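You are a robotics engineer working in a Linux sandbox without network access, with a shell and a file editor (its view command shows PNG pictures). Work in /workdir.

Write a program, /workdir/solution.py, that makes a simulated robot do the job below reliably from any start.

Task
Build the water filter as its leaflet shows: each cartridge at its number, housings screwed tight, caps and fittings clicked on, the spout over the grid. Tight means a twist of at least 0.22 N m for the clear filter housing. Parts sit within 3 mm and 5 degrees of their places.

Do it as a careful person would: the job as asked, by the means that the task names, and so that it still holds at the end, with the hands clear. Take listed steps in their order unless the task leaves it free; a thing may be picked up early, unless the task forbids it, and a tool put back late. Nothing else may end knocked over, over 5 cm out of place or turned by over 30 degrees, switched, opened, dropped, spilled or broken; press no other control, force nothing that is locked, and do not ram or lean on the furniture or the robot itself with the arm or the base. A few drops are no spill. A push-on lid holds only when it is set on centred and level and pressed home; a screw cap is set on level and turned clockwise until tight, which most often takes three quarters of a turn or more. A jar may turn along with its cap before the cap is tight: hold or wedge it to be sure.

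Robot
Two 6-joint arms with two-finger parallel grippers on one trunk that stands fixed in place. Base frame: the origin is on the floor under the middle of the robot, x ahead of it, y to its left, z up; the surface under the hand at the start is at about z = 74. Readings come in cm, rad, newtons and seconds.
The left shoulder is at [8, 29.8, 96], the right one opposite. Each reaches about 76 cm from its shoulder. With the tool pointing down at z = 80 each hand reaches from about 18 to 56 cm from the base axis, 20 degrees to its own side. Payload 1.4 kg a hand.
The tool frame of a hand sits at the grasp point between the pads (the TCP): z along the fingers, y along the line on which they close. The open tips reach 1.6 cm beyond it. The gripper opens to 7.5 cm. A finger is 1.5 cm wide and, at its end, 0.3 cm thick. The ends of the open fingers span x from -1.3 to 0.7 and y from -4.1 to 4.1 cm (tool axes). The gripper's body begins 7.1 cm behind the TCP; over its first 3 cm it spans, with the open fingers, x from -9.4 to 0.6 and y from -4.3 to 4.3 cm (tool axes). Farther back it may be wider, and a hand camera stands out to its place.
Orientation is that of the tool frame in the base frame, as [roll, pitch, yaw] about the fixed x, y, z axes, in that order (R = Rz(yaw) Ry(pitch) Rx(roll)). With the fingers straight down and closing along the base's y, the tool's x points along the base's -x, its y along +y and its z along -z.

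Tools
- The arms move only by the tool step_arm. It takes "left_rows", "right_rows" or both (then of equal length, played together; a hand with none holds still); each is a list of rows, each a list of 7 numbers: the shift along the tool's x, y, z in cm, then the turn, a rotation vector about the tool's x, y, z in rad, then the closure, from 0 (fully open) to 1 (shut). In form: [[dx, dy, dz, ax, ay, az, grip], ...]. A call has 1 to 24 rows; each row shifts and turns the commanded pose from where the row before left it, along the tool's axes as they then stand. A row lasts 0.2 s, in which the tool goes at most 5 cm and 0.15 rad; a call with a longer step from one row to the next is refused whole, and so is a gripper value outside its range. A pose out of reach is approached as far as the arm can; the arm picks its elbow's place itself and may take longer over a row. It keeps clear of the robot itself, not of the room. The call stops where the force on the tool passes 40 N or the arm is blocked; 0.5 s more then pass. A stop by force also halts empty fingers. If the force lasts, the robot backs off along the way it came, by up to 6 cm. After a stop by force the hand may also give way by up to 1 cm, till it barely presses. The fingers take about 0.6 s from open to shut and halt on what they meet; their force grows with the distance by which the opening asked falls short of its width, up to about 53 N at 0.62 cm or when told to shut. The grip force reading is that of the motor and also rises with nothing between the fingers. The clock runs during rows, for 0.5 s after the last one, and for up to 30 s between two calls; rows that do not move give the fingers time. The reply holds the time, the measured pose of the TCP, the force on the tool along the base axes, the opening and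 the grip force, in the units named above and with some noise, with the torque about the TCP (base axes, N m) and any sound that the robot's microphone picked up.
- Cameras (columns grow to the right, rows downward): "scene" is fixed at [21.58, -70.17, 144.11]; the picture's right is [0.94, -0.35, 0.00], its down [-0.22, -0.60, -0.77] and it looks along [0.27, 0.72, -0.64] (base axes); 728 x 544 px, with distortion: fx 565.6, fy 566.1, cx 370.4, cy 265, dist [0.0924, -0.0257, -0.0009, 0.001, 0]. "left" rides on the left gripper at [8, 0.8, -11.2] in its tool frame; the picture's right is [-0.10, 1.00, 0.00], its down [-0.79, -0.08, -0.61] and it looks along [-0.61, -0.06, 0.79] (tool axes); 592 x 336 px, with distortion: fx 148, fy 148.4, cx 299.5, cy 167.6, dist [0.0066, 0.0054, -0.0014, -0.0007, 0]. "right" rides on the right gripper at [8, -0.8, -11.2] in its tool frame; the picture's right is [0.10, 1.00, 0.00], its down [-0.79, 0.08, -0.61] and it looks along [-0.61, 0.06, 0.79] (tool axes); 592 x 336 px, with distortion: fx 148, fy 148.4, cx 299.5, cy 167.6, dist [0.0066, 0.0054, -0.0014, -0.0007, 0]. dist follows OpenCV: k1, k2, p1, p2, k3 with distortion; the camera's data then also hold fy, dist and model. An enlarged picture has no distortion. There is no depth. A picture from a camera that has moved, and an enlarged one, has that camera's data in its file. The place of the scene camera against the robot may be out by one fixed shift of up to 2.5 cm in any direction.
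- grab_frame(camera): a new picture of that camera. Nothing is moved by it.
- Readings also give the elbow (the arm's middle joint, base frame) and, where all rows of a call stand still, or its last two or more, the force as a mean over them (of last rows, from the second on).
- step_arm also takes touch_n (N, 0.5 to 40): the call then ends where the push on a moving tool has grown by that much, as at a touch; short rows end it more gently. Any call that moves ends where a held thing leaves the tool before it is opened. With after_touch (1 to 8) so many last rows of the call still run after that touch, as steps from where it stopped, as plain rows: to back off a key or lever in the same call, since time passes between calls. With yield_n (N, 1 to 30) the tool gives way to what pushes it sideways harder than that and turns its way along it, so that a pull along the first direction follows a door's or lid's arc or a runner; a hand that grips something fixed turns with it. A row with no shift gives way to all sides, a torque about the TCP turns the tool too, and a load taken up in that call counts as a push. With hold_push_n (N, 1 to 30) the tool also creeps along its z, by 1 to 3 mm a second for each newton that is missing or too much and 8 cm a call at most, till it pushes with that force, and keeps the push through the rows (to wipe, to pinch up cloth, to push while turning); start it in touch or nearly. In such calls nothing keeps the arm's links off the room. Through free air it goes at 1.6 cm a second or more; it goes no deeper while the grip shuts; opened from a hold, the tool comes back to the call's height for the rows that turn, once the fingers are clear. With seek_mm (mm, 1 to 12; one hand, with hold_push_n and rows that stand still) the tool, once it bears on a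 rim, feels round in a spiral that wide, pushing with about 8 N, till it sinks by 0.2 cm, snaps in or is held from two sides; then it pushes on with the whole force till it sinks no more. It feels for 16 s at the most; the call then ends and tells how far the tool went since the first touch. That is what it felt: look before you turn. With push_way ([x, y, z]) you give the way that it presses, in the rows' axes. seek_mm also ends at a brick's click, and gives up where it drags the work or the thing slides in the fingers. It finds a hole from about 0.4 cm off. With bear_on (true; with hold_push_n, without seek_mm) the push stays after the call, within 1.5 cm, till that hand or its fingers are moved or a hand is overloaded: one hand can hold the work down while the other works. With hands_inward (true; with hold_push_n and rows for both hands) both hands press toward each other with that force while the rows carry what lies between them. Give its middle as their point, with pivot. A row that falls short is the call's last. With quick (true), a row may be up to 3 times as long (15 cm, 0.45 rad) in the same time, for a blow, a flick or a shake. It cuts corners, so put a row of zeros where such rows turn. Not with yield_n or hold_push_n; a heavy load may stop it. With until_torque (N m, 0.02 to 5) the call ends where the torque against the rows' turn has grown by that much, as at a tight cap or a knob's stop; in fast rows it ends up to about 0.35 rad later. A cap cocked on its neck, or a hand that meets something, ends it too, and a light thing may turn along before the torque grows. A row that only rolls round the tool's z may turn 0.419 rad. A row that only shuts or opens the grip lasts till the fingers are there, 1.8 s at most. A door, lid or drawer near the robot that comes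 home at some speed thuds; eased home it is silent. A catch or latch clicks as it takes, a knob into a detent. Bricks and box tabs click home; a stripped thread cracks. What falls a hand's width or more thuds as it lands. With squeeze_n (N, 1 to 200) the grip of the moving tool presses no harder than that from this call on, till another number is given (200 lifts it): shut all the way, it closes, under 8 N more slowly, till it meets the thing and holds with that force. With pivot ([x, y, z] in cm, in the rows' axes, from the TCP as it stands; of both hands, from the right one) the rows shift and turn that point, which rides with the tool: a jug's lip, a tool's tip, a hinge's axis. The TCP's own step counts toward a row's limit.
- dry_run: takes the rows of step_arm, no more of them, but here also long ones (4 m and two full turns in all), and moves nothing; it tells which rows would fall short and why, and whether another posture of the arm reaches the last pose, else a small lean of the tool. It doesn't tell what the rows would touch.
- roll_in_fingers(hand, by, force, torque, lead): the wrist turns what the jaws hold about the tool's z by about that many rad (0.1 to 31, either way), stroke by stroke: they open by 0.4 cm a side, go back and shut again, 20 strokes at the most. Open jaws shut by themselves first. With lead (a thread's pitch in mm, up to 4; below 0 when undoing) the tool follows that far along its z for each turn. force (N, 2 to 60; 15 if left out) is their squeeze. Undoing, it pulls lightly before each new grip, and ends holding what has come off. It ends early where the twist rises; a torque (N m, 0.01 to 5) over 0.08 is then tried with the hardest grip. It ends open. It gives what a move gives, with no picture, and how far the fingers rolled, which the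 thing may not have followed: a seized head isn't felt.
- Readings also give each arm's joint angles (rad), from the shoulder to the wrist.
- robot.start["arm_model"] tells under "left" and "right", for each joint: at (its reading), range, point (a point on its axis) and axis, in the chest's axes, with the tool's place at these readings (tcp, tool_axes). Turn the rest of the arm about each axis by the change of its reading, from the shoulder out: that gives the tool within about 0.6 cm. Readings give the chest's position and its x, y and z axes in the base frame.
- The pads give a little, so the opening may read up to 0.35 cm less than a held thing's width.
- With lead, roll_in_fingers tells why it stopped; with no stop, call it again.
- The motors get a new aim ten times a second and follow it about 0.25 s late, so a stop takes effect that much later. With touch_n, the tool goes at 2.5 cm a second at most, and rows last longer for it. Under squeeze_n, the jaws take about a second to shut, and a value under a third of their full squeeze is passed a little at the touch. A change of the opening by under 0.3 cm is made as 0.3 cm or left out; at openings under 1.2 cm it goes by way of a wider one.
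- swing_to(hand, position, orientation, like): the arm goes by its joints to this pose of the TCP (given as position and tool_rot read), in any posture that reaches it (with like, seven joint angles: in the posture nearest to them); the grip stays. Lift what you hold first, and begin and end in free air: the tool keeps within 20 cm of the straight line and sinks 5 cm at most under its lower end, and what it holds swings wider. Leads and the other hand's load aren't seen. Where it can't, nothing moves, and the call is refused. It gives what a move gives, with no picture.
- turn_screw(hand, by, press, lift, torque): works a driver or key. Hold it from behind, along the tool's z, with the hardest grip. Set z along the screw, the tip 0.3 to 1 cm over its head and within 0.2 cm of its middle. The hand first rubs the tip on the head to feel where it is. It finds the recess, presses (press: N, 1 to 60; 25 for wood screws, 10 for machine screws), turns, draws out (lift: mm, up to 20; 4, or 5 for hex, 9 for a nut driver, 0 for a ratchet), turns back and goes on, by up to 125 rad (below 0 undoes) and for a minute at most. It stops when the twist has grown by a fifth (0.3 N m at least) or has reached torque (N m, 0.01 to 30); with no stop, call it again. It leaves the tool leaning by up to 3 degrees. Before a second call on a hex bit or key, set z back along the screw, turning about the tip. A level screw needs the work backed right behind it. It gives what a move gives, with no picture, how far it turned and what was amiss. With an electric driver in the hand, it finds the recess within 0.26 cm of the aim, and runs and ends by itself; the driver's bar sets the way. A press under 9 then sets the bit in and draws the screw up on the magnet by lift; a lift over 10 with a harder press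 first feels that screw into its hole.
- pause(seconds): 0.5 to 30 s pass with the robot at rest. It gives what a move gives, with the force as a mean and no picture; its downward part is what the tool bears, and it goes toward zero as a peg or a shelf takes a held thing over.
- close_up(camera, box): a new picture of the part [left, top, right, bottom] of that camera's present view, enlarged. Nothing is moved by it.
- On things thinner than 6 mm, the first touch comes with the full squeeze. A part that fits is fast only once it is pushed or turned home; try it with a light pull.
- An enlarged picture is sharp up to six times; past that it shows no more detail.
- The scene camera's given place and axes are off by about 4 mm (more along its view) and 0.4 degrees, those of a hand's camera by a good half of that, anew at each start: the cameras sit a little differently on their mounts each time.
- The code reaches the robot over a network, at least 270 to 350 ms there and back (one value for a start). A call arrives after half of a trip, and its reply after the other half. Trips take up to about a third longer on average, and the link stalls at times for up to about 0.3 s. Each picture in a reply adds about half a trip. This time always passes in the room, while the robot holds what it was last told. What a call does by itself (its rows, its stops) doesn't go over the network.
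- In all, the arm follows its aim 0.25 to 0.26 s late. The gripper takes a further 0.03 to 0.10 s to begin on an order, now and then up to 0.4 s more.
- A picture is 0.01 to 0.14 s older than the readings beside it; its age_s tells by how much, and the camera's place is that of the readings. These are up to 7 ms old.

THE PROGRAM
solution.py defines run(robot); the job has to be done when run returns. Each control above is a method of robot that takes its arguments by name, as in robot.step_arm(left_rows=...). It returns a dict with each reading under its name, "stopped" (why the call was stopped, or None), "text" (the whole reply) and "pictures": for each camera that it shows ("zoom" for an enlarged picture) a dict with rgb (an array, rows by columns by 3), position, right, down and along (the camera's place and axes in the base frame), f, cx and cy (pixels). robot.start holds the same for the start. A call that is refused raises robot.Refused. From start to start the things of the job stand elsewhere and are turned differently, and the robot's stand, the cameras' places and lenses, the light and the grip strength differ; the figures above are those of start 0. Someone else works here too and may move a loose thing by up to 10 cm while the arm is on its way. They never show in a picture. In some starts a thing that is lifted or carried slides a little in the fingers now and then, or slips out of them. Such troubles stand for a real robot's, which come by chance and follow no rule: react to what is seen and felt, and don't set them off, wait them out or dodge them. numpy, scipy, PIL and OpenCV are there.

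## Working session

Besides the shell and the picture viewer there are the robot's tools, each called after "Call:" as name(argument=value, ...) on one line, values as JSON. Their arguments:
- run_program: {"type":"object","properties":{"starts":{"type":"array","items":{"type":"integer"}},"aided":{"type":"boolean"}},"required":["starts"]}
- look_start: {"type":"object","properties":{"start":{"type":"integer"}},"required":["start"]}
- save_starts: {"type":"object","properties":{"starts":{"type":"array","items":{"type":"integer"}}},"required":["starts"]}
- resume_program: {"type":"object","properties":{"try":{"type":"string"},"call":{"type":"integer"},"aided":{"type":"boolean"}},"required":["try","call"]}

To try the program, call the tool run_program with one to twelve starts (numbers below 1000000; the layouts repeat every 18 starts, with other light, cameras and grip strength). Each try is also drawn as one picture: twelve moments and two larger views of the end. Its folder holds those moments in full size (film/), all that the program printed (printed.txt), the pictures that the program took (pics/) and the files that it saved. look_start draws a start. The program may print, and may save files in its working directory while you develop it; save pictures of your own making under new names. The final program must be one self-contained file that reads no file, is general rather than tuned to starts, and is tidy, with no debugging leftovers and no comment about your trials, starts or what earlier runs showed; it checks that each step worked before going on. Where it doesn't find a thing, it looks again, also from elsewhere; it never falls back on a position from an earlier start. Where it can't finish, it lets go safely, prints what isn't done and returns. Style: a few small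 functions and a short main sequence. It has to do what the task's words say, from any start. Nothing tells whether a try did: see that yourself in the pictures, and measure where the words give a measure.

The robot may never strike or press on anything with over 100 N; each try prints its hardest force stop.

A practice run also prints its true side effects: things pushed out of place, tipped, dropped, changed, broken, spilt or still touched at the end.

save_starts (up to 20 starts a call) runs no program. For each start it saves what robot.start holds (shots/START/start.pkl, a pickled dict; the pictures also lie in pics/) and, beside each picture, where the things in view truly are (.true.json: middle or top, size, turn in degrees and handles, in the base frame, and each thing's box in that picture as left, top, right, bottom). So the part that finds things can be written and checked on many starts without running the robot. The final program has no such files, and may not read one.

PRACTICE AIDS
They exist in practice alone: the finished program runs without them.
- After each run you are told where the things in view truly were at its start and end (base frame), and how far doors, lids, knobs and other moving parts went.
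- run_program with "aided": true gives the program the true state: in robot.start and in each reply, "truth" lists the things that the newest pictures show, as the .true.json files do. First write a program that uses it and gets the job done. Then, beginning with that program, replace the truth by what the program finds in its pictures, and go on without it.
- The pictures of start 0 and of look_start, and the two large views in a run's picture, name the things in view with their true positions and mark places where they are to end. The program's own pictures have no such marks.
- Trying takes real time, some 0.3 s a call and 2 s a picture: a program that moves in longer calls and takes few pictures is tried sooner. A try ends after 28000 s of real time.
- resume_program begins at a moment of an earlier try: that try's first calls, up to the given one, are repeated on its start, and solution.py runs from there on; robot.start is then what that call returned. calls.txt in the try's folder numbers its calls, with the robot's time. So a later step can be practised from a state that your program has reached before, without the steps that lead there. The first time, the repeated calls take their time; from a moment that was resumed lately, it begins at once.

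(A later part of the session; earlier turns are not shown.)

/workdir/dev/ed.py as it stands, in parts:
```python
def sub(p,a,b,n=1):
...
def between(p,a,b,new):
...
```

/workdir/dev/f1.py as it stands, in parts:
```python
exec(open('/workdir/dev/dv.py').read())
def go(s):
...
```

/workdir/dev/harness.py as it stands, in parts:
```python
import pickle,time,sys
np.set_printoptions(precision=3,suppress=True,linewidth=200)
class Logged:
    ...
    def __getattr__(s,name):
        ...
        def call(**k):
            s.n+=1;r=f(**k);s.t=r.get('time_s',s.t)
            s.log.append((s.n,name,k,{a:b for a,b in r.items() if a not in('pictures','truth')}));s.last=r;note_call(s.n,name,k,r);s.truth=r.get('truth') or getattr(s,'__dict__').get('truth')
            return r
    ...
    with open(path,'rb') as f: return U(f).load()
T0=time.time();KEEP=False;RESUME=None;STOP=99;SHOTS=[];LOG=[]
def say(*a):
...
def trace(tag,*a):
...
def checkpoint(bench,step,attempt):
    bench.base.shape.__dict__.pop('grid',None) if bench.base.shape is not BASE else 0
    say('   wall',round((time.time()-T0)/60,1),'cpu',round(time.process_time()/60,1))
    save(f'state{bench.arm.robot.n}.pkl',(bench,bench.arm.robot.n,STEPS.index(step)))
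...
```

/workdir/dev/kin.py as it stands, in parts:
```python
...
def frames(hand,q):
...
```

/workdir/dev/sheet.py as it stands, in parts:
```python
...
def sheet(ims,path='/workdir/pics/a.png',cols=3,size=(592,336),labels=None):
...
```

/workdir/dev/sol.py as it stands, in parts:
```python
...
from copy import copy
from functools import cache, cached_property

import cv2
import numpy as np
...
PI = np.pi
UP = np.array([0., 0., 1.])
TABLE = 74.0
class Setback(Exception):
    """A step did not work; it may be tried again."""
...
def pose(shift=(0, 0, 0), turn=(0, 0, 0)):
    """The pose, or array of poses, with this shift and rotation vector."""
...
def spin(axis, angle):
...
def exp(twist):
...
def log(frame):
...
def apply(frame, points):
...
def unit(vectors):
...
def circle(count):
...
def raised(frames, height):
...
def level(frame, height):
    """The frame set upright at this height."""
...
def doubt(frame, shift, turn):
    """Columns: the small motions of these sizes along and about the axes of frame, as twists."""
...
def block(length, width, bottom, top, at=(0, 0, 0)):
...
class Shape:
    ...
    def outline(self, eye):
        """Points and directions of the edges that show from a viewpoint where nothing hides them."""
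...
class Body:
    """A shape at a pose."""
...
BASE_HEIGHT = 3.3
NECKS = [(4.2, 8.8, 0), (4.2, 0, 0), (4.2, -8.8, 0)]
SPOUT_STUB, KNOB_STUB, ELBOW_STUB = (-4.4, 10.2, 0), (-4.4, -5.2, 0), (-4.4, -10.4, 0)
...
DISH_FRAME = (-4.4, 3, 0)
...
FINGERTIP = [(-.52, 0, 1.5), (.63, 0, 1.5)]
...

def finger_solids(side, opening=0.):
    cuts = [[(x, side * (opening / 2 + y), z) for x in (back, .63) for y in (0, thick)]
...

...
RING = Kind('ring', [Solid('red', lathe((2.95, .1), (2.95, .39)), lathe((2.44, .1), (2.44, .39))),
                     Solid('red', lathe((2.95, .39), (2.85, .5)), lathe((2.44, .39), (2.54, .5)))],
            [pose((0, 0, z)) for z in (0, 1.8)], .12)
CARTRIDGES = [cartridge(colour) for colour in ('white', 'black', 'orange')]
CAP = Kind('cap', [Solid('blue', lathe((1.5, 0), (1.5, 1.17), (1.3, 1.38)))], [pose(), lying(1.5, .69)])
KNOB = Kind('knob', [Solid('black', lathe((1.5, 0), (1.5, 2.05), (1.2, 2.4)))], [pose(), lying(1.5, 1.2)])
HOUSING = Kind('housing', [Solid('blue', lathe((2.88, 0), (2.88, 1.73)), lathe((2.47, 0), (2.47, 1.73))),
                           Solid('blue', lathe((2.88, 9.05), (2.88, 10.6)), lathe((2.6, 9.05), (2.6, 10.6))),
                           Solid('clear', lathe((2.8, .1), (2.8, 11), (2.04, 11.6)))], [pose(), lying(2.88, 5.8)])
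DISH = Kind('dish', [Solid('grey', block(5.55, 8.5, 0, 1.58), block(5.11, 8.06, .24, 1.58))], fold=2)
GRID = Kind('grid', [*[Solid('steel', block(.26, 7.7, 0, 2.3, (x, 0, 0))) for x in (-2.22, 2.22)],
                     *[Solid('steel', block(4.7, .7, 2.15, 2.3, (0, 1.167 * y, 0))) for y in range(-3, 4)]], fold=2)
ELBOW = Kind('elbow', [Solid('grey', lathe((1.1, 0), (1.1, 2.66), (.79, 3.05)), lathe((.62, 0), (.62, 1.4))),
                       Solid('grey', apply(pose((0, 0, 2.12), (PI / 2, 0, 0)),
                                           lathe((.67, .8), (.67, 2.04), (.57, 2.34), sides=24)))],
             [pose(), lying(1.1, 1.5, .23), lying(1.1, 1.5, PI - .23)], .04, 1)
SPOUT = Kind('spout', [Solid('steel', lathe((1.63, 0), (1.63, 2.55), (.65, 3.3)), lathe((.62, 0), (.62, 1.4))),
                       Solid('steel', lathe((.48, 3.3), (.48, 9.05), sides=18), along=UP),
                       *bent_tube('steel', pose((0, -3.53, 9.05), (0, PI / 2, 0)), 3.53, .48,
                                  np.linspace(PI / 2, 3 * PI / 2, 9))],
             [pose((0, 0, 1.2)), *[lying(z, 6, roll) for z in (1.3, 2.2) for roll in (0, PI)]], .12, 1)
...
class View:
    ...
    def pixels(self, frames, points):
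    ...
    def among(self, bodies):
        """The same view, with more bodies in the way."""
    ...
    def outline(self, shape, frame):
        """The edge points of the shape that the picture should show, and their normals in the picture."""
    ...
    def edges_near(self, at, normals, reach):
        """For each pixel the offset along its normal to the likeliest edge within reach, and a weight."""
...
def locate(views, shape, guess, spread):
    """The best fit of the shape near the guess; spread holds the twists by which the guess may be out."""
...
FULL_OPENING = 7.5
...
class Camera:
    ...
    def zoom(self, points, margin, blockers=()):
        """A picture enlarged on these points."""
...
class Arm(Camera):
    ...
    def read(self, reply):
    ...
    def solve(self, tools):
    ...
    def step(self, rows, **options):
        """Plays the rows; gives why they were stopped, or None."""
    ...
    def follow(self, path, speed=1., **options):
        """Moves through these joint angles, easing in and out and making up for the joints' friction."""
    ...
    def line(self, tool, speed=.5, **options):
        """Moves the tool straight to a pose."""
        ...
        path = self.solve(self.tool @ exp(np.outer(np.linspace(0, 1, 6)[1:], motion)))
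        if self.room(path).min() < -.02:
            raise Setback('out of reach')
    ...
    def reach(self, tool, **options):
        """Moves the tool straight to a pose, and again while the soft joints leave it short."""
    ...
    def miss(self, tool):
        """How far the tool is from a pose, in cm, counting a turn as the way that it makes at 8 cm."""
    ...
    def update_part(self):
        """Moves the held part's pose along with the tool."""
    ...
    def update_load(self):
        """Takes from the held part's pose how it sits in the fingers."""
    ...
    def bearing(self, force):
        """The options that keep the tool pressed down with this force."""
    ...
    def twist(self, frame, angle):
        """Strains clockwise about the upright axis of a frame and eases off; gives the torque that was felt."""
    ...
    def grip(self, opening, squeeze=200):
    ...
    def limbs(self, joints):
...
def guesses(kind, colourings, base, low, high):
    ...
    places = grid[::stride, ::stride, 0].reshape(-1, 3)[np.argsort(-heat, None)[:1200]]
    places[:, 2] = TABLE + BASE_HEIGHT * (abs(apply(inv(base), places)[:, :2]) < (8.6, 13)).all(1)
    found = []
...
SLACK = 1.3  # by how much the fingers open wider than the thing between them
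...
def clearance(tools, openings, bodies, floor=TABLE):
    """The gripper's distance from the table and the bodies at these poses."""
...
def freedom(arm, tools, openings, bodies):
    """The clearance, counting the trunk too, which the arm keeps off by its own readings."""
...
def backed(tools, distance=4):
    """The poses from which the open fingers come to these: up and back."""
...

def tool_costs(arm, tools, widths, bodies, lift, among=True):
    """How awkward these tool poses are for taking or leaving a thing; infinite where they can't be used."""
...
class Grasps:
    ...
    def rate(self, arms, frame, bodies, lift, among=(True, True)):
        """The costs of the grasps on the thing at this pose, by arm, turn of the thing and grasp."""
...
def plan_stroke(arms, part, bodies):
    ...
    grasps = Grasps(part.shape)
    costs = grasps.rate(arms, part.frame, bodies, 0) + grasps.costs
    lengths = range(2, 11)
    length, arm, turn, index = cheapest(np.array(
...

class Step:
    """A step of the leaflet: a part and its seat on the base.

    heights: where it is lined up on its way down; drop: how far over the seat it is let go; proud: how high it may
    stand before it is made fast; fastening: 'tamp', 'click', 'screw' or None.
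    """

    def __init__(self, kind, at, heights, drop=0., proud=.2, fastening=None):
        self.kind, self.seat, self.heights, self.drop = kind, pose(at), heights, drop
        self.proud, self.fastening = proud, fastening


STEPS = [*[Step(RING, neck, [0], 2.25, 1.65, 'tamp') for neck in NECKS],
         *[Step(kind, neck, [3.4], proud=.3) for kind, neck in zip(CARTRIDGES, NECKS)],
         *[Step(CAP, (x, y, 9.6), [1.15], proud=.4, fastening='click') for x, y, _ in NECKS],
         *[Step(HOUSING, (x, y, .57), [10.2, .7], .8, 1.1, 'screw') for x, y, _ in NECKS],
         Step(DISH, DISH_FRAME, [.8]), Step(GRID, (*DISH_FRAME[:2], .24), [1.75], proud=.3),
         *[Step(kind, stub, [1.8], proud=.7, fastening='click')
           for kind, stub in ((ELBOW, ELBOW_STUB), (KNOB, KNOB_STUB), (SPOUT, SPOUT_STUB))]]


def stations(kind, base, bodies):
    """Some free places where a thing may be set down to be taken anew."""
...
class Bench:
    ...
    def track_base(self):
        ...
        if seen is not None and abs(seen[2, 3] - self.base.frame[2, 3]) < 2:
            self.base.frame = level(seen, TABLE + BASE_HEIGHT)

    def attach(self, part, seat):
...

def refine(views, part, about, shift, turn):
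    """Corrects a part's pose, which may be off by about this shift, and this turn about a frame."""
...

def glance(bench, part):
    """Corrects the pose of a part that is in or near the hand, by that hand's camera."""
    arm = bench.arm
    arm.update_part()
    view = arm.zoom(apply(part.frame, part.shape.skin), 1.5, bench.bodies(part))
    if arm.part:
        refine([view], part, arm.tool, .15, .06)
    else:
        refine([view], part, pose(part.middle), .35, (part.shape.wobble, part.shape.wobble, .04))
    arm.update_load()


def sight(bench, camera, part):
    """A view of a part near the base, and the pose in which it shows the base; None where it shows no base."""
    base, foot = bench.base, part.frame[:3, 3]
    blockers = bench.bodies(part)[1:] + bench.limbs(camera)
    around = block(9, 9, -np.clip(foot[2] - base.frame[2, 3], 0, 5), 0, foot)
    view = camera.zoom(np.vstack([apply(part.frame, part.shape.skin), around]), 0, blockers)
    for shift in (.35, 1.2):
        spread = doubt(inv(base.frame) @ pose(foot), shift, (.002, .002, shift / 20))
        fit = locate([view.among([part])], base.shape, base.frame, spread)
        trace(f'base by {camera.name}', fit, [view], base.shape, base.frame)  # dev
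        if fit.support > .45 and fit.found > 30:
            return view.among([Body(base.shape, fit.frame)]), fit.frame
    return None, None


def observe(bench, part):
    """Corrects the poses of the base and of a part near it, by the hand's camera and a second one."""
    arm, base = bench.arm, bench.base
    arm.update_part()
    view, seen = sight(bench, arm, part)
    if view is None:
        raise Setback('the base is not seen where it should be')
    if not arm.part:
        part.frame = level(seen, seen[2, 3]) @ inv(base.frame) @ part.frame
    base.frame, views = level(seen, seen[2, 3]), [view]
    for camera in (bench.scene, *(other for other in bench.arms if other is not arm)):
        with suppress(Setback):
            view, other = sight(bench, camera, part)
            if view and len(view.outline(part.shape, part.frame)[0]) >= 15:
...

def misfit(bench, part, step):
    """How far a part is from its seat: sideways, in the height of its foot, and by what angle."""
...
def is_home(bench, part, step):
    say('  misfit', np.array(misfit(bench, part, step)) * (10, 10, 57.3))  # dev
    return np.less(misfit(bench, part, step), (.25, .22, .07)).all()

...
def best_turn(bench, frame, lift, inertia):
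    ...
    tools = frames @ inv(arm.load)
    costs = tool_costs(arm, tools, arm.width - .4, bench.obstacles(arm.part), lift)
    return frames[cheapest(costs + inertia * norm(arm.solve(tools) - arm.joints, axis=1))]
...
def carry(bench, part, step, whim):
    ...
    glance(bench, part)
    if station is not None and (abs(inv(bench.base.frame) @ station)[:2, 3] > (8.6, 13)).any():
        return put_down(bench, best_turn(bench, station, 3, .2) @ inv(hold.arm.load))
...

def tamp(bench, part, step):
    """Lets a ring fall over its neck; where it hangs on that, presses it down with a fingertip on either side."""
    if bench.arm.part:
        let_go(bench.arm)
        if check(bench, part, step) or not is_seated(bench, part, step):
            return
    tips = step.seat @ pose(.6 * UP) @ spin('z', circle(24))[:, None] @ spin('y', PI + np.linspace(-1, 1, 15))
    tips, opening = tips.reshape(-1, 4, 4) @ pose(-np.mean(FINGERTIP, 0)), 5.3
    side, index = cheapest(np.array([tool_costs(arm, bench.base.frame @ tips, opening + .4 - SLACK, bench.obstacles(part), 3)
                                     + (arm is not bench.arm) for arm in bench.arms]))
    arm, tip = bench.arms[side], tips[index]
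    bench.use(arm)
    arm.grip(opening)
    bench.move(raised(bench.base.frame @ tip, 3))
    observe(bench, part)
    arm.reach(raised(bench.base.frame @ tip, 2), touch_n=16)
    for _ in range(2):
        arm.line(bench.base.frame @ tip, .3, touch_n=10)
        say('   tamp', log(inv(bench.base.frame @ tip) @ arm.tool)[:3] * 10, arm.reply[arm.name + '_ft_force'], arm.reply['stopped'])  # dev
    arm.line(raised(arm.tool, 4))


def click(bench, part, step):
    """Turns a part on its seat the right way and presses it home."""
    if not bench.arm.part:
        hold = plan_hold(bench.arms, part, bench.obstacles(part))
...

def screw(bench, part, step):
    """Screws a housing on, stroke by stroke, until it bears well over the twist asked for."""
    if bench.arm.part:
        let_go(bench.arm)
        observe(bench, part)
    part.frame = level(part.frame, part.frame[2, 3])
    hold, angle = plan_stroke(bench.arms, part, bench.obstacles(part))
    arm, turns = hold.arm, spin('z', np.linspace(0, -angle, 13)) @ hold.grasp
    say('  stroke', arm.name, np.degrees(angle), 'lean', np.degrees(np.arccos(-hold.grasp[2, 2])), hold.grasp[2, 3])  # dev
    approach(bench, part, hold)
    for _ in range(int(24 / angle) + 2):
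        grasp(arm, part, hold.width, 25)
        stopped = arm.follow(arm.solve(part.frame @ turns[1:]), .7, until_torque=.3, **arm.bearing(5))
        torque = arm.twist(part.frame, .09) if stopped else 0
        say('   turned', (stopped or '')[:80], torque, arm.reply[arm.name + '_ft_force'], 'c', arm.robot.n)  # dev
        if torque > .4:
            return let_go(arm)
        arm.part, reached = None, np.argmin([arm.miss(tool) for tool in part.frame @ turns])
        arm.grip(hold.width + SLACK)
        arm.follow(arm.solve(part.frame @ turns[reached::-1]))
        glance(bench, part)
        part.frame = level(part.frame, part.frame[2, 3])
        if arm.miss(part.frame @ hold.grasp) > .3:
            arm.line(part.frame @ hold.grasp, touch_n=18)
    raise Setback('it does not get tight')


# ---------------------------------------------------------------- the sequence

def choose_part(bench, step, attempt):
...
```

```bash
cd /workdir/dev; cat show.py; python show.py 027_start5 468,469,483,513,514,432 700
```

```text
import sys,cv2,glob
sys.path.insert(0,'/workdir/dev');from sheet import sheet
d=sorted(glob.glob(f'/workdir/runs/{sys.argv[1]}*'))[-1] if sys.argv[1]!='last' else sorted(glob.glob('/workdir/runs/*'))[-1]
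ids=[]
for a in sys.argv[2].split(','): ids+=list(range(int(a.split('-')[0]),int(a.split('-')[-1])+1))
w=int(sys.argv[3]) if len(sys.argv)>3 else 400
ims=[cv2.imread(f'{d}/shot{i:03d}.jpg') for i in ids];sheet([i[...,::-1] for i in ims if i is not None],cols=min(len(ims),1600//w),size=(w,int(w*.568)))
```

View /workdir/pics/a.png

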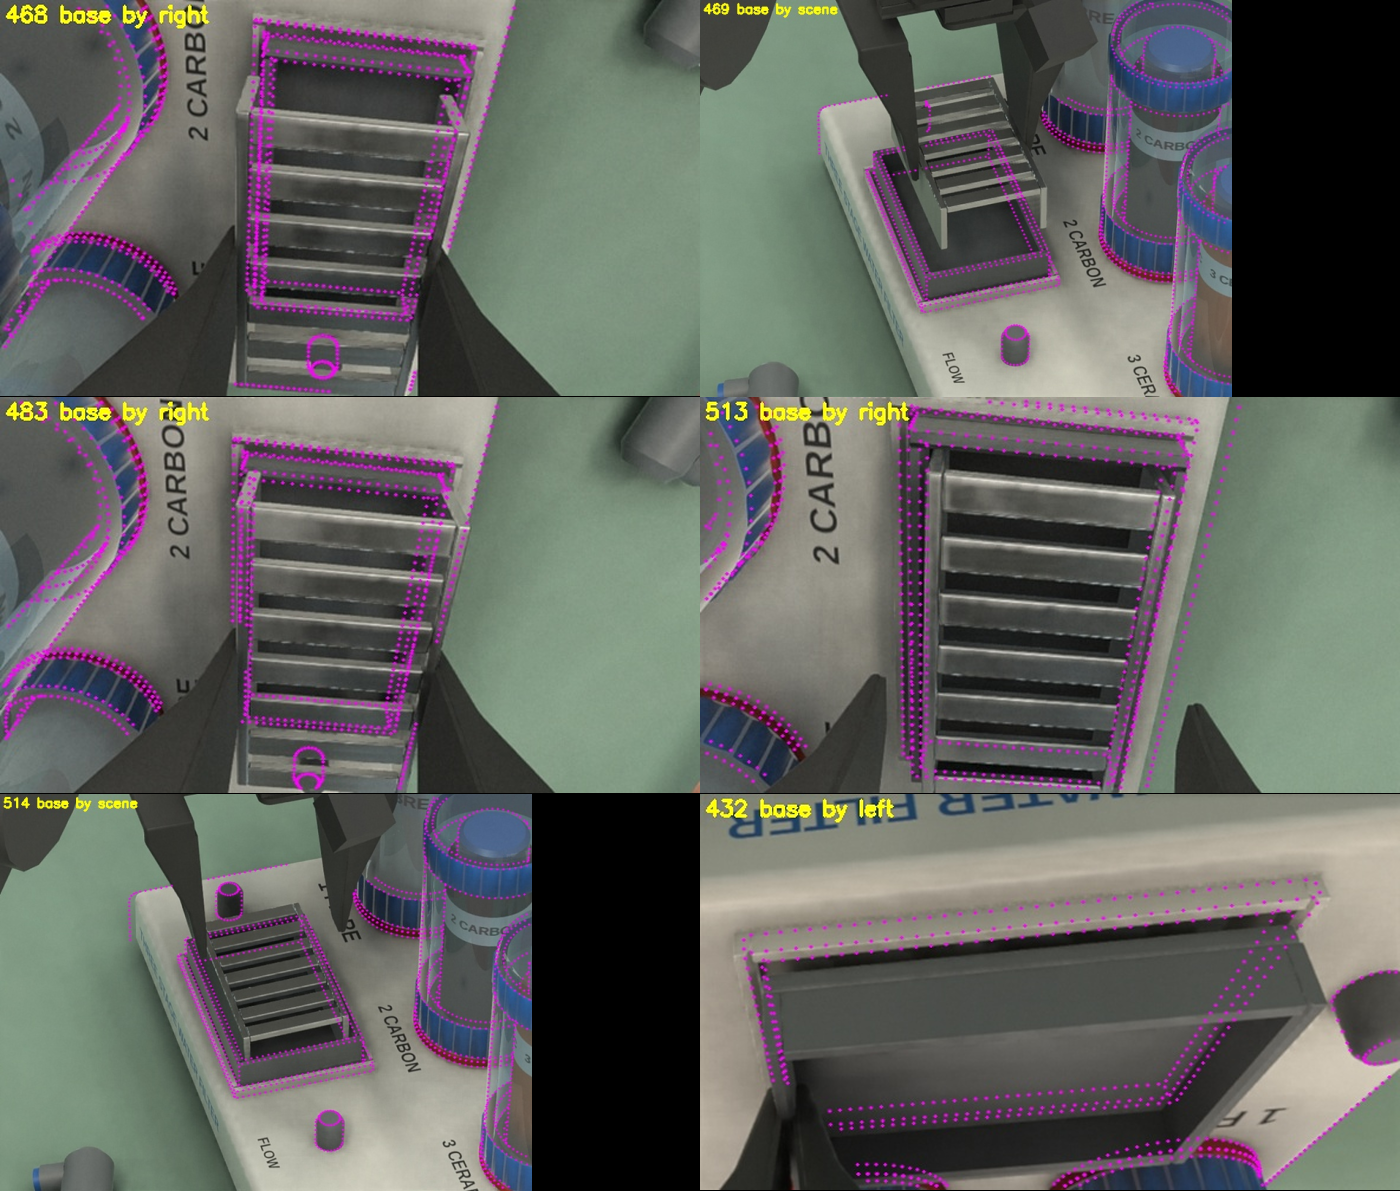

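```bash
cd /workdir/dev; cat dv.py; cat ed.py; cat build.py; ls ../runs/027_start5 | grep -c fit; grep wall ../runs/02[89]*/trace.txt | head
```

```text
import os;os.environ["OMP_NUM_THREADS"]=os.environ["OPENBLAS_NUM_THREADS"]="1"
import sys,pickle,json,time;sys.path.insert(0,'/workdir/dev')
import build as _b;_b.build()
from sol import *
from sheet import sheet
np.set_printoptions(precision=3,suppress=True,linewidth=200)
def campose(p):
    T=np.eye(4);u,_,v=np.linalg.svd(np.array([p['right'],p['down'],p['along']]).T);T[:3,:3]=u@v;T[:3,3]=p['position'];return T
def toolof(r,hand):
    T=np.eye(4);T[:3,:3]=Rotation.from_euler('xyz',r[hand+'_tool_rot']).as_matrix();T[:3,3]=r[hand+'_position'];return T
def draw(view,items,z=1,im=None,col=(255,0,255)):
    im=cv2.resize(view.rgb,None,fx=z,fy=z,interpolation=cv2.INTER_CUBIC) if im is None else im
    for shape,frame in items:
        P,n=view.outline(shape,frame)
        for u in (view.pixels(frame,P)+.5)*z-.5: cv2.circle(im,tuple(int(a) for a in np.round(u*16)),11,col,-1,cv2.LINE_AA,4)
    return im
def truth(s):
    out={}
    for c in('scene','left','right'):
        t=json.load(open(f'/workdir/shots/{s%18}/pics/000_{c}.true.json'));t=t if isinstance(t,list) else t.get('things',t)
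        for x in t: out[tuple(x['centre'])]=x
    return list(out.values())
def rundir(s): return f'/workdir/runs/{"009" if s in (0,1,2,4,5,6,7,8) else "010"}_start{s}'
def survey(s):
    if isinstance(s,int):
        S=load(rundir(s)+'/survey.pkl')
        for i,v in enumerate(S['views']):
            tool=v.camera@inv(S['arms'][i>6].mount);v.blockers=[Body(FINGERS[k],tool@pose((0,k*3.75,0))) for k in(-1,1)]
        return S
    import glob
    d='/workdir/runs/'+s;f=sorted(glob.glob(d+'/state*.pkl'),key=lambda f:int(f.split('state')[-1][:-4]))[0];b,n,_=load(f)
    k=sum(1 for l in open(d+'/calls.txt') if 'close_up' in l and int(l.split()[0])<=n);fs=sorted(glob.glob(d+'/pics/*_zoom.json'),key=lambda f:int(f.split('/')[-1].split('_')[0]))[k-14:k];views=[]
    for i,f in enumerate(fs):
        p=json.load(open(f));p['rgb']=cv2.imread(f[:-4]+'png')[...,::-1].copy();a=b.arms[i>6];a.note(campose(p)@inv(a.stated_mount));a.opening=7.5;views.append(View(p,a.camera,a.hand()))
    return dict(arms=b.arms,base=b.base.frame,views=views)
def ortho(views,x0,x1,y0,y1,z,k=10,how='near'):
    X,Y=np.meshgrid(np.arange(x1,x0,-1/k),np.arange(y1,y0,-1/k),indexing='ij');P=np.dstack([X,Y,X*0+z]);best=np.full(X.shape,-1.);im=np.zeros(X.shape+(3,),np.uint8)
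    for v in views:
        at=v.pixels(np.eye(4),P);ok=((at>0)&(at<v.size-1)).all(-1);w=np.where(ok,unit(v.camera[:3,3]-P)[...,2],-2)
        c=sample(v.rgb,at);m=w>best;im[m]=c[m];best[m]=w[m]
    return im
def sub(p,a,b,n=1):
    import glob
    p=glob.glob(f'/workdir/src/{p}_*.py')[0] if len(p)==1 else p
    t=open(p).read();assert t.count(a)>=1,(p,a);assert n!=1 or t.count(a)==1,('many',p,a);open(p,'w').write(t.replace(a,b))
def between(p,a,b,new):
    import glob
    p=glob.glob(f'/workdir/src/{p}_*.py')[0] if len(p)==1 else p
    t=open(p).read();i=t.index(a);j=t.index(b,i+1) if b else len(t);open(p,'w').write(t[:i]+new+t[j:])
import glob,sys
def build(extra=None,path='/workdir/dev/sol.py',harness=True):
    t='\n\n'.join(open(f).read().strip('\n')+'\n' for f in sorted(glob.glob('/workdir/src/?_*.py')))
    if not harness:
        import re;t=re.sub(r'(?m)^.*# dev\n','',t).replace('# final: ','')
    if harness: t+='\n\n'+open('/workdir/dev/harness.py').read()
    if extra: t+='\n\n'+open(extra).read()
    import os
    open(path+str(os.getpid()),'w').write(t);os.replace(path+str(os.getpid()),path)
if __name__=='__main__':
    build()
    if len(sys.argv)>1: build(None if sys.argv[1]=='final' else sys.argv[1],'/workdir/solution.py',sys.argv[1]!='final')
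433
```

```bash
cd /workdir/dev; cat > s1.py <<'E'
exec(open('/workdir/dev/dv.py').read())
d=sys.argv[1];ims=[]
for i in map(int,sys.argv[2].split(',')):
    tag,vs,shape,guess,frame=load(f'/workdir/runs/{d}/fit{i:03d}.pkl')
    v=vs[0];t=time.time();P,n=v.outline(shape,frame);t1=time.time()-t;at=v.pixels(frame,P);o,w=v.edges_near(at,n,3);s=w*np.exp(-(o/1.5)**2)
    im=cv2.resize(v.rgb,None,fx=1.4,fy=1.4,interpolation=cv2.INTER_CUBIC)
    for u,k in zip((at+.5)*1.4-.5,s): cv2.circle(im,tuple(int(a) for a in np.round(u*16)),18,(0,255,0) if k>.5 else (255,0,0),-1,cv2.LINE_AA,4)
    t=time.time();locate(vs,shape,guess,doubt(np.eye(4),.3,.01));print(i,len(P),s.mean(),t1,time.time()-t);ims.append(im)
sheet(ims,cols=2,size=(800,600))
E
python s1.py 027_start5 514,493,414,211
```

```text
514 1399 0.5003835668330839 0.2933468818664551 2.5670769214630127
493 990 0.4985705043046975 0.21303224563598633 2.977710485458374
414 1572 0.5407491362722909 0.12357902526855469 2.3081960678100586
211 1147 0.6573379657887756 0.08576321601867676 1.527289867401123
```

View /workdir/pics/a.png

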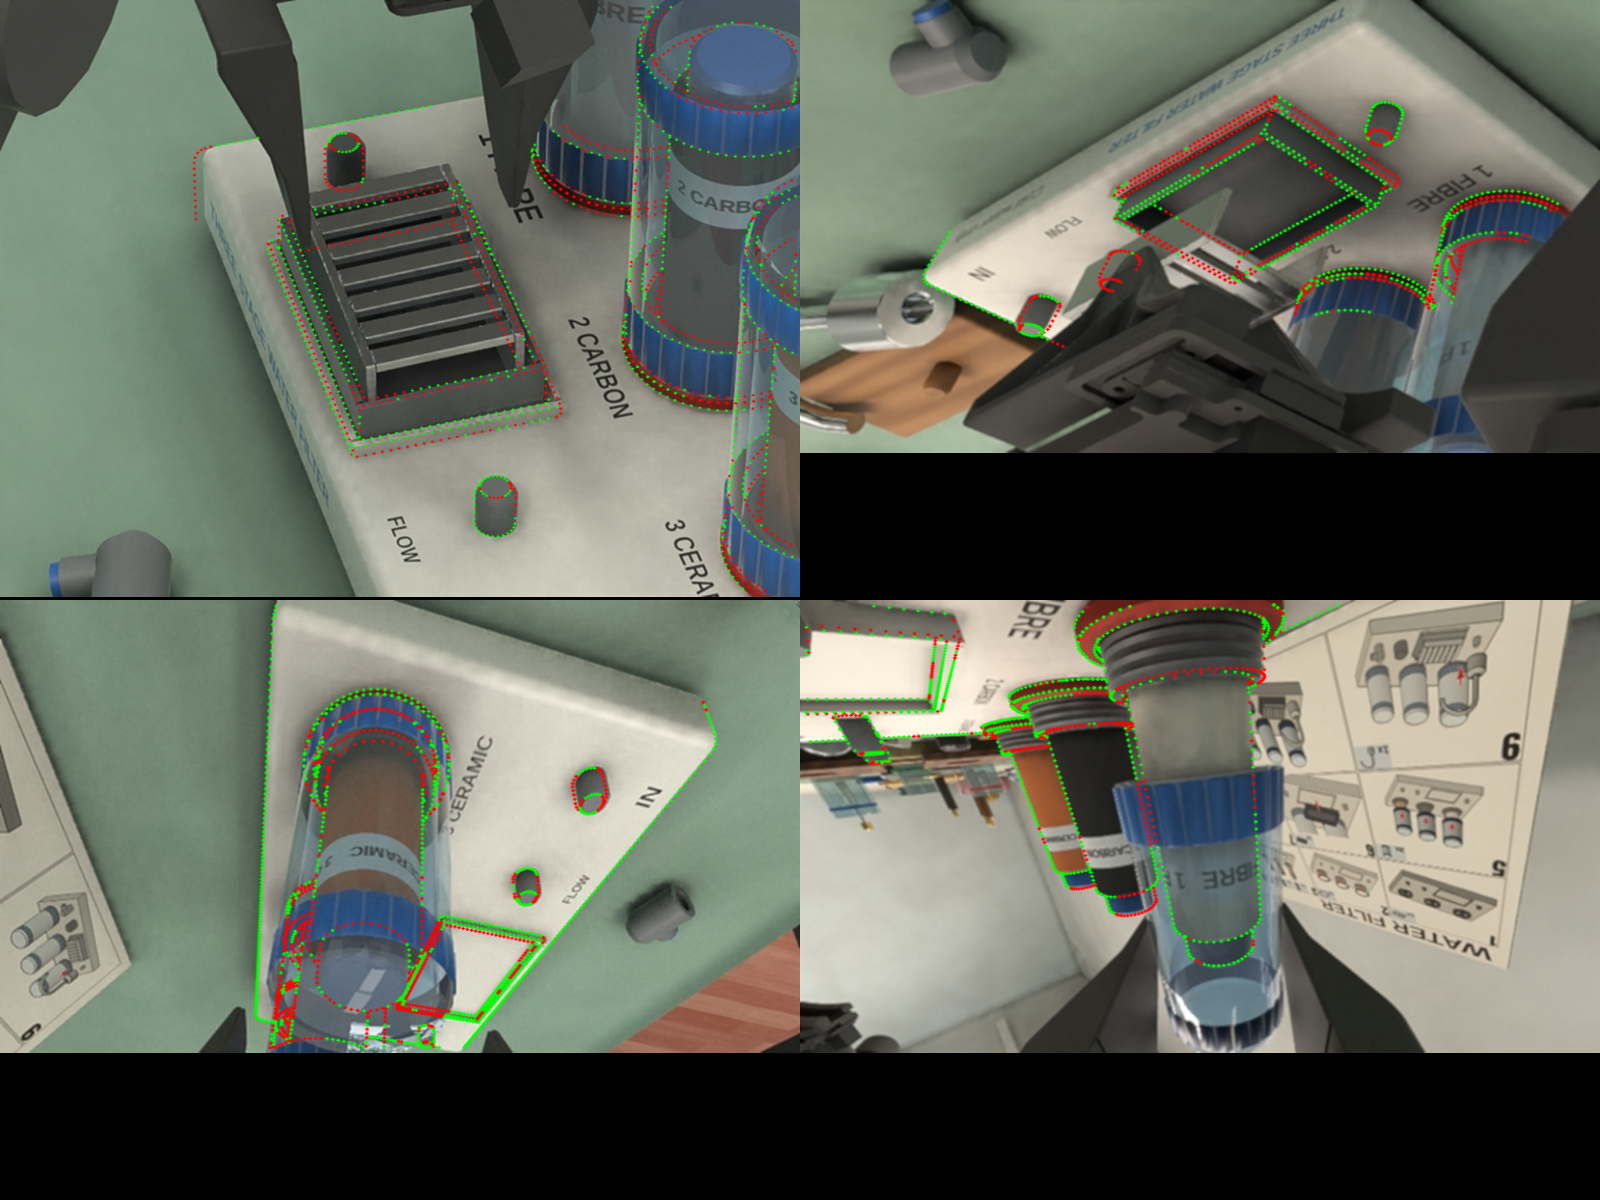

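```bash
cd /workdir/runs; grep -H "SETBACK\|stroke" 027_start{0,2,17}/trace.txt | cut -c5-110 | uniq -c -f1 | head -70; f=$(grep -l "does not get tight" 027*/trace.txt); echo $f; n=$(grep -n "does not get tight" $f | head -1 | cut -d: -f1); sed -n "$((n-52)),${n}p" $f | grep -v grasp | cut -c1-140
```

```text
      1 start0/trace.txt:!! SETBACK it does not sit right c 132
      1 start0/trace.txt:!! SETBACK it does not sit right c 151
      1 start0/trace.txt:!! SETBACK it does not sit right c 169
      1 start0/trace.txt:!! SETBACK it does not sit right c 186
      1 start0/trace.txt:  stroke left 120.0 lean 35.0 10.13
      1 start0/trace.txt:  stroke left 120.0 lean 42.0 10.1
      1 start0/trace.txt:!! SETBACK the base is not seen where it should be c 704
      1 start0/trace.txt:!! SETBACK the base is not seen where it should be c 729
      1 start0/trace.txt:!! SETBACK the base is not seen where it should be c 754
      1 start0/trace.txt:  stroke right 135.0 lean 56.0 10.02
      1 start0/trace.txt:!! SETBACK it does not get tight c 922
      1 start0/trace.txt:!! SETBACK it did not come free c 937
      1 start0/trace.txt:!! SETBACK it did not come free c 952
      1 start0/trace.txt:!! SETBACK the fingers did not close on it c 967
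      1 start2/trace.txt:!! SETBACK it does not sit right c 104
      1 start2/trace.txt:!! SETBACK the fingers did not close on it c 118
      1 start2/trace.txt:!! SETBACK it does not sit right c 139
      1 start2/trace.txt:!! SETBACK the fingers did not close on it c 148
      1 start2/trace.txt:!! SETBACK out of reach c 162
      1 start2/trace.txt:!! SETBACK the fingers did not close on it c 172
      1 start2/trace.txt:!! SETBACK out of reach c 186
      1 start17/trace.txt:  stroke left 120.0 lean 42.0 10.1
      1 start17/trace.txt:  stroke right 135.0 lean 28.0 10.15
      1 start17/trace.txt:!! SETBACK the base is not seen where it should be c 633
      1 start17/trace.txt:!! SETBACK the base is not seen where it should be c 657
      1 start17/trace.txt:!! SETBACK the base is not seen where it should be c 681
      1 start17/trace.txt:!! SETBACK the base is not seen where it should be c 707
      1 start17/trace.txt:!! SETBACK the base is not seen where it should be c 731
      1 start17/trace.txt:!! SETBACK the base is not seen where it should be c 756
      1 start17/trace.txt:!! SETBACK the base is not seen where it should be c 780
027_start0/trace.txt
  part #364 housing sup 0.48 n 349 d [ 1.8 -2.7  2.1] mm tilt 2.0
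   off 0 [-2.43 -1.3   3.78] [-0.   1.8  2.1] c 797
  base by left #366  sup 0.66 n 401 d [-0.9  0.8  0.2] mm tilt 0.2
  base by scene #367  sup 0.53 n 530 d [-2.3 -4.3  3.7] mm tilt 0.2
  part #368 housing sup 0.55 n 402 d [-1.7  0.5  0.5] mm tilt 0.6
   off 0 [-0.25  1.32  0.91] [-0.7  0.  -0.9] c 801
  base by left #370  sup 0.61 n 333 d [-1.3 -1.   1.2] mm tilt 0.2
  base by scene #371  sup 0.53 n 468 d [-0.4 -2.8  1.5] mm tilt 0.2
  part #372 housing sup 0.58 n 416 d [-0.1 -0.1  1.1] mm tilt 0.5
   down [-0.82 -0.45 -0.22] [ -0.1   0.4 121.7] [-1.8, 1.0, 2.3] c 807
  base by left #374  sup 0.61 n 325 d [ 0.5  0.1 -0.1] mm tilt 0.1
  base by scene #375  sup 0.50 n 474 d [ 0.3  1.6 -2.6] mm tilt 0.3
  part #376 housing sup 0.45 n 376 d [ 1.2  0.8 -0.4] mm tilt 0.8
  stroke right 135.0 lean 56.0 10.02
  part #378 housing sup 0.51 n 195 d [14.3 -0.3  8.5] mm tilt 2.1
   at [-0.52  1.93 -1.63] 
   turned  0 [-5.5, -2.0, 3.8] c 823
  part #379 housing sup 0.63 n 250 d [-8.7 -3.2 -9.1] mm tilt 2.1
   turned stopped in row 23 (right hand): the torque grew by the amount asked; the command 0.09 [1.4, 4.6, 3.5] c 834
  part #380 housing sup 0.60 n 188 d [ 7.   0.9 -1.4] mm tilt 0.8
   turned  0 [-8.1, 1.0, 5.8] c 842
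  part #381 housing sup 0.61 n 192 d [ 0.1  0.2 -0.5] mm tilt 0.2
   turned  0 [-7.6, 1.1, 6.5] c 850
  part #382 housing sup 0.62 n 192 d [ 0.2  0.1 -0.6] mm tilt 0.5
   turned  0 [-2.4, 3.9, 5.1] c 858
  part #383 housing sup 0.62 n 194 d [ 0.   0.5 -0.7] mm tilt 0.2
   turned  0 [-6.0, 0.4, 4.5] c 866
  part #384 housing sup 0.59 n 185 d [ 4.5  0.2 -0.7] mm tilt 0.5
   turned  0 [-7.6, 1.3, 5.9] c 874
  part #385 housing sup 0.61 n 191 d [ 0.7  0.4 -0.7] mm tilt 0.1
   turned  0 [-9.8, 0.6, 5.4] c 882
  part #386 housing sup 0.61 n 190 d [ 0.5  0.3 -0.5] mm tilt 0.2
   turned  0 [-8.1, 0.1, 5.1] c 890
  part #387 housing sup 0.60 n 189 d [ 3.   0.  -0.8] mm tilt 0.3
   turned  0 [-5.8, 0.3, 5.8] c 898
  part #388 housing sup 0.57 n 184 d [ 3.   0.3 -0.4] mm tilt 0.2
   turned stopped in row 18 (right hand): the torque grew by the amount asked; the command 0.37 [0.1, 3.6, 2.8] c 909
  part #389 housing sup 0.55 n 178 d [ 6.7  0.8 -2.1] mm tilt 0.7
   turned stopped in row 4 (right hand): the torque grew by the amount asked; the commande 0.22 [-5.1, 0.4, 0.3] c 919
  part #390 housing sup 0.59 n 194 d [-0.2  1.4  0. ] mm tilt 1.4
!! SETBACK it does not get tight c 922
```

```bash
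cd /workdir/dev; cat > /tmp/e1.py <<'E'
exec(open('/workdir/dev/ed.py').read())
# --- helper: over the base
sub('c','''def finger_solids(''','''def over_base(base, points):
    return (abs(apply(inv(base), points)[..., :2]) < (8.6, 13)).all(-1)


def finger_solids(''')
sub('f',"(abs(apply(inv(base), places)[:, :2]) < (8.6, 13)).all(1)","over_base(base, places)")
sub('k',"if station is not None and (abs(inv(bench.base.frame) @ station)[:2, 3] > (8.6, 13)).any():","if station is not None and not over_base(bench.base.frame, [station[:3, 3]]):")
# --- bench
sub('j','''            self.base.frame = level(seen, TABLE + BASE_HEIGHT)
''','''            self.move_base(level(seen, TABLE + BASE_HEIGHT))

    def move_base(self, frame):
        """Gives the base a new pose; the loose parts that stand on it go along."""
        for part in self.loose:
            if part is not self.arm.part and over_base(self.base.frame, [part.frame[:3, 3]]):
                part.frame = frame @ inv(self.base.frame) @ part.frame
        self.base.frame = frame
''')
between('j','def glance(','def misfit(','''def glance(bench, part):
    """Corrects the pose of a part that is in or near the hand, by that hand's camera."""
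    arm = bench.arm
    arm.update_part()
    refine(arm, [arm.zoom(apply(part.frame, part.shape.skin), 1.5, bench.bodies(part))], part, .35)


def sight(bench, camera, part):
    """A view of a part near the base, and the pose in which that camera shows the base, or None."""
    base, foot = bench.base, part.frame[:3, 3]
    blockers = bench.bodies(part)[1:] + bench.limbs(camera)
    around = block(9, 9, -np.clip(foot[2] - base.frame[2, 3], 0, 5), 0, foot)
    views = [camera.zoom(np.vstack([apply(part.frame, part.shape.skin), around]), 0, blockers)]
    if camera is bench.arm:
        with suppress(Setback):
            views.append(camera.zoom(apply(base.frame, base.shape.skin), 0, blockers))
    for shift in (.35, 1.2):
        spread = doubt(inv(base.frame) @ pose(foot), shift, (.004, .004, shift / 20))
        fit = locate([view.among([part]) for view in views], base.shape, base.frame, spread)
        trace(f'base by {camera.name}', fit, views, base.shape, base.frame)  # dev
        if fit.support > .45 and fit.found > 100:
            return views[0].among([Body(base.shape, fit.frame)]), fit.frame
    return views[0].among([base]), None


def second_views(bench, part, base):
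    """Views of a part by the scene camera and the idle hand's, each placed so that it shows the base at this pose."""
    for camera in (bench.scene, *(arm for arm in bench.arms if arm is not bench.arm)):
        with suppress(Setback):
            view, seen = sight(bench, camera, part)
            if seen is not None and len(view.outline(part.shape, part.frame)[0]) >= 15:
                view.camera, view.blockers[-1].frame = base @ inv(seen) @ view.camera, base
                yield view


def observe(bench, part):
    """Corrects the poses of the base and of a part near it, as the working arm has to take them."""
    arm = bench.arm
    arm.update_part()
    view, seen = sight(bench, arm, part)
    if seen is not None:
        bench.move_base(level(seen, seen[2, 3]))
        return refine(arm, [view, *islice(second_views(bench, part, seen), 1)], part, .15)
    views = list(second_views(bench, part, bench.base.frame))
    if not (views and arm.part):
        raise Setback('the base is not seen where it should be')
    refine(arm, [view], part, .15)
    fit = locate(views, part.shape, part.frame, doubt(inv(part.frame) @ pose(part.middle), (.6, .6, .25), .005))
    trace('part by others', fit, views, part.shape, part.frame)  # dev
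    if fit.support < .3:
        raise Setback('it is not seen over the base')
    bench.move_base(pose((part.frame - fit.frame)[:3, 3]) @ bench.base.frame)


''')
between('j','def refine(','def glance(','''def refine(arm, views, part, shift):
    """Corrects the pose of a part that is in the arm's fingers, or else stands off its pose by about this shift."""
    wobble = part.shape.wobble
    spread = (doubt(inv(part.frame) @ arm.tool, .15, .05) if arm.part else
              doubt(inv(part.frame) @ pose(part.middle), (shift, shift, shift + 3 * wobble), (wobble, wobble, .04)))
    fits = [locate(views, part.shape, part.frame, spread)]
    if fits[0].support < .65:
        fits.append(locate(views, part.shape, part.frame, 3 * spread))
    fit = max(fits, key=lambda fit: fit.support * fit.found)
    trace('part', fit, views, part.shape, part.frame)  # dev
    part.sure = fit.support > .35
    if not part.sure:
        raise Setback('it is not seen where it should be')
    part.frame = fit.frame
    arm.update_load()


''')
sub('a','from functools import cache, cached_property\n','from functools import cache, cached_property\nfrom itertools import islice\n')
sub('j',"(.25, .22, .07)).all()","(.28, step.within, .075)).all()")
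between('i','class Step:','def stations(','''class Step:
    """A step of the leaflet: a part and its seat on the base.

    heights: where it is lined up on its way down; drop: how far over the seat it is let go; fastening: 'tamp',
    'click', 'screw' or None; proud, within: how high it may seem to stand before and after it is made fast.
    """

    def __init__(self, kind, at, heights, drop=0., fastening=None, proud=.3, within=.3):
        self.kind, self.seat, self.heights, self.drop = kind, pose(at), heights, drop
        self.fastening, self.proud, self.within = fastening, proud, within


STEPS = [*[Step(RING, neck, [0], 2.25, 'tamp', 1.65) for neck in NECKS],
         *[Step(kind, neck, [3.4]) for kind, neck in zip(CARTRIDGES, NECKS)],
         *[Step(CAP, (x, y, 9.6), [1.15], 0, 'click', .4, .2) for x, y, _ in NECKS],
         *[Step(HOUSING, (x, y, .57), [10.2, .7], .8, 'screw', 1.1, .35) for x, y, _ in NECKS],
         Step(DISH, DISH_FRAME, [.8], proud=.2, within=.25), Step(GRID, (*DISH_FRAME[:2], .24), [1.75], proud=.5),
         *[Step(kind, stub, [1.8], 0, 'click', .7, .2)
           for kind, stub in ((ELBOW, ELBOW_STUB), (KNOB, KNOB_STUB), (SPOUT, SPOUT_STUB))]]


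''')
# --- lenient costs once the load is in the hand
between('h','def tool_costs(','@cache','''def tool_costs(arm, tools, widths, bodies, lift, among=True, leeway=0.):
    """How awkward these tool poses are for taking or leaving a thing; infinite where they can't be used.

    leeway: how much of the margins round the gripper may be used up.
    """
    openings = np.broadcast_to(np.minimum(widths + SLACK, FULL_OPENING), tools.shape[:-2])
    stops = tools, backed(tools), raised(tools, lift)
    room = np.min([arm.room(arm.solve(stop)) for stop in stops], 0)
    gap = np.where((room > .04 - leeway / 10) & among, 3., -9.)
    gap[gap > 0] = clearance(tools[gap > 0], openings[gap > 0], [])
    for stop in stops:
        open_yet = gap > -leeway
        if open_yet.any():
            gap[open_yet] = np.minimum(gap[open_yet], freedom(arm, stop[open_yet], openings[open_yet], bodies))
    costs = (3 * np.maximum(1 - gap / .7, 0) ** 2 + 3 * np.maximum(1 - room / .35, 0) ** 2
             + (1 + tools[..., 2, 2]) + abs(tools[..., 2, 1]) + abs(arm.solve(tools)[..., 5]) / 5
             + norm(tools[..., :2, 3] - (6, 30 * arm.side), axis=-1) / 30)
    return np.where(gap > -leeway, costs, np.inf)


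''')
sub('k',"bench.obstacles(arm.part), lift)","bench.obstacles(arm.part), lift, leeway=.7)")
sub('h',"    costs = grasps.rate(arms, part.frame, bodies, 0) + grasps.costs\n    lengths","    costs = grasps.rate(arms, part.frame, bodies, 0) + grasps.costs + 4 * (1 + grasps.frames[:, 2, 2])\n    lengths")
sub('e',"if self.room(path).min() < -.02:","if self.room(path).min() < -.06:")
between('k','def tamp(','def click(','''def tamp(bench, part, step):
    """Lets a ring fall over its neck; where it hangs on that, presses it down with a fingertip on either side."""
    if bench.arm.part:
        let_go(bench.arm)
        if check(bench, part, step) or not is_seated(bench, part, step):
            return
    tips = step.seat @ pose(.5 * UP) @ spin('z', circle(24))[:, None] @ spin('y', PI + np.linspace(-1, 1, 15))
    tips, opening = tips.reshape(-1, 4, 4) @ pose(-np.mean(FINGERTIP, 0)), 5.25
    tools = bench.base.frame @ tips
    across = 3 * (1 - abs(tools[:, :2, 1] @ unit(part.frame[:2, 2])))
    side, index = cheapest(np.array([tool_costs(arm, tools, opening + .4 - SLACK, bench.obstacles(part), 3)
                                     + across + (arm is not bench.arm) for arm in bench.arms]))
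    arm, tip = bench.arms[side], tips[index]
    bench.use(arm)
    arm.grip(opening)
    bench.move(raised(bench.base.frame @ tip, 3))
    observe(bench, part)
    for height in (1.8, 0):
        arm.reach(raised(bench.base.frame @ tip, height), speed=.3)
    say('   tamp', log(inv(bench.base.frame @ tip) @ arm.tool)[:3] * 10, arm.reply[arm.name + '_ft_force'], across[index])  # dev
    arm.grip(opening + SLACK)
    arm.line(raised(arm.tool, 3))


''')
between('k','def screw(',None,'''def screw(bench, part, step):
    """Screws a housing on, stroke by stroke, until it bears well over the twist asked for."""
    if bench.arm.part:
        let_go(bench.arm)
        observe(bench, part)
    part.frame = bench.base.frame @ raised(step.seat, .4)
    hold, angle = plan_stroke(bench.arms, part, bench.obstacles(part))
    arm, turns = hold.arm, spin('z', np.linspace(0, -angle, 13)) @ hold.grasp
    say('  stroke', arm.name, np.degrees(angle), 'lean', np.degrees(np.arccos(-hold.grasp[2, 2])), hold.grasp[2, 3])  # dev
    bench.use(arm)
    arm.grip(hold.width + SLACK)
    bench.move(backed(part.frame @ hold.grasp))
    for _ in range(int(28 / angle) + 3):
        seen = sight(bench, arm, part)[1]
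        if seen is not None:
            bench.move_base(level(seen, seen[2, 3]))
        if arm.miss(part.frame @ hold.grasp) > .3:
            arm.reach(part.frame @ hold.grasp, touch_n=18)
        grasp(arm, part, hold.width, 25)
        stopped = arm.follow(arm.solve(part.frame @ turns[1:]), .7, until_torque=.3, **arm.bearing(5))
        torque = arm.twist(part.frame, .09) if stopped else 0
        say('   turned', (stopped or '')[:30], torque, arm.reply[arm.name + '_ft_force'], 'c', arm.robot.n)  # dev
        arm.part, reached = None, np.argmin([arm.miss(tool) for tool in part.frame @ turns])
        if torque > .4:
            return let_go(arm)
        arm.grip(hold.width + SLACK)
        arm.follow(arm.solve(part.frame @ turns[reached::-1]), 1.2)
    raise Setback('it does not get tight')
''')
E
python /tmp/e1.py; python - <<'E'
import re
p='/workdir/dev/harness.py';t=open(p).read()
t=t.replace("s.n+=1;r=f(**k);","s.n+=1;w=time.time();r=f(**k);WALL[name]=WALL.get(name,0)+time.time()-w;")
t=t.replace("T0=time.time();","WALL={};T0=time.time();")
t=t.replace("round(time.process_time()/60,1))","round(time.process_time()/60,1),{k:round(v/60,1) for k,v in WALL.items()},'MB',resource.getrusage(0).ru_maxrss//1024)")
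t=t.replace("import pickle,time,sys","import pickle,time,sys,resource")
t=t.replace("s.log.append((s.n,name,k,{a:b for a,b in r.items() if a not in('pictures','truth')}));","")
open(p,'w').write(t)
E
python build.py; python -c "import sol"; grep -n "let_go" ../src/*.py | head -20
```

```text
../src/k_handling.py:26:def let_go(arm):
../src/k_handling.py:43:    let_go(arm)
../src/k_handling.py:115:        let_go(hold.arm)
../src/k_handling.py:122:        let_go(bench.arm)
../src/k_handling.py:156:    let_go(arm)
../src/k_handling.py:162:        let_go(bench.arm)
../src/k_handling.py:183:            return let_go(arm)
../src/l_main.py:26:    {'tamp': tamp, 'click': click, 'screw': screw, None: lambda *_: let_go(bench.arm)}[step.fastening](bench, part, step)
../src/l_main.py:41:        let_go(arm)
```

```bash
cd /workdir/dev; cat > x11.py <<'E'
KEEP=True
STEPS=STEPS[12:]
_obs=Bench.obstacles
def _obstacles(self,without=None): return _obs(self,without)+[Body(HOUSING,self.base.frame@pose((x,y,.57))) for x,y,_ in NECKS]
Bench.obstacles=_obstacles
E
python build.py x11.py; (nohup sh -c 'for i in $(seq 1 40); do sleep 45; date; top -b -n 1 | head -16 | tail -13; done' > /tmp/top.log 2>&1 &)
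```

```text
(no output)
```

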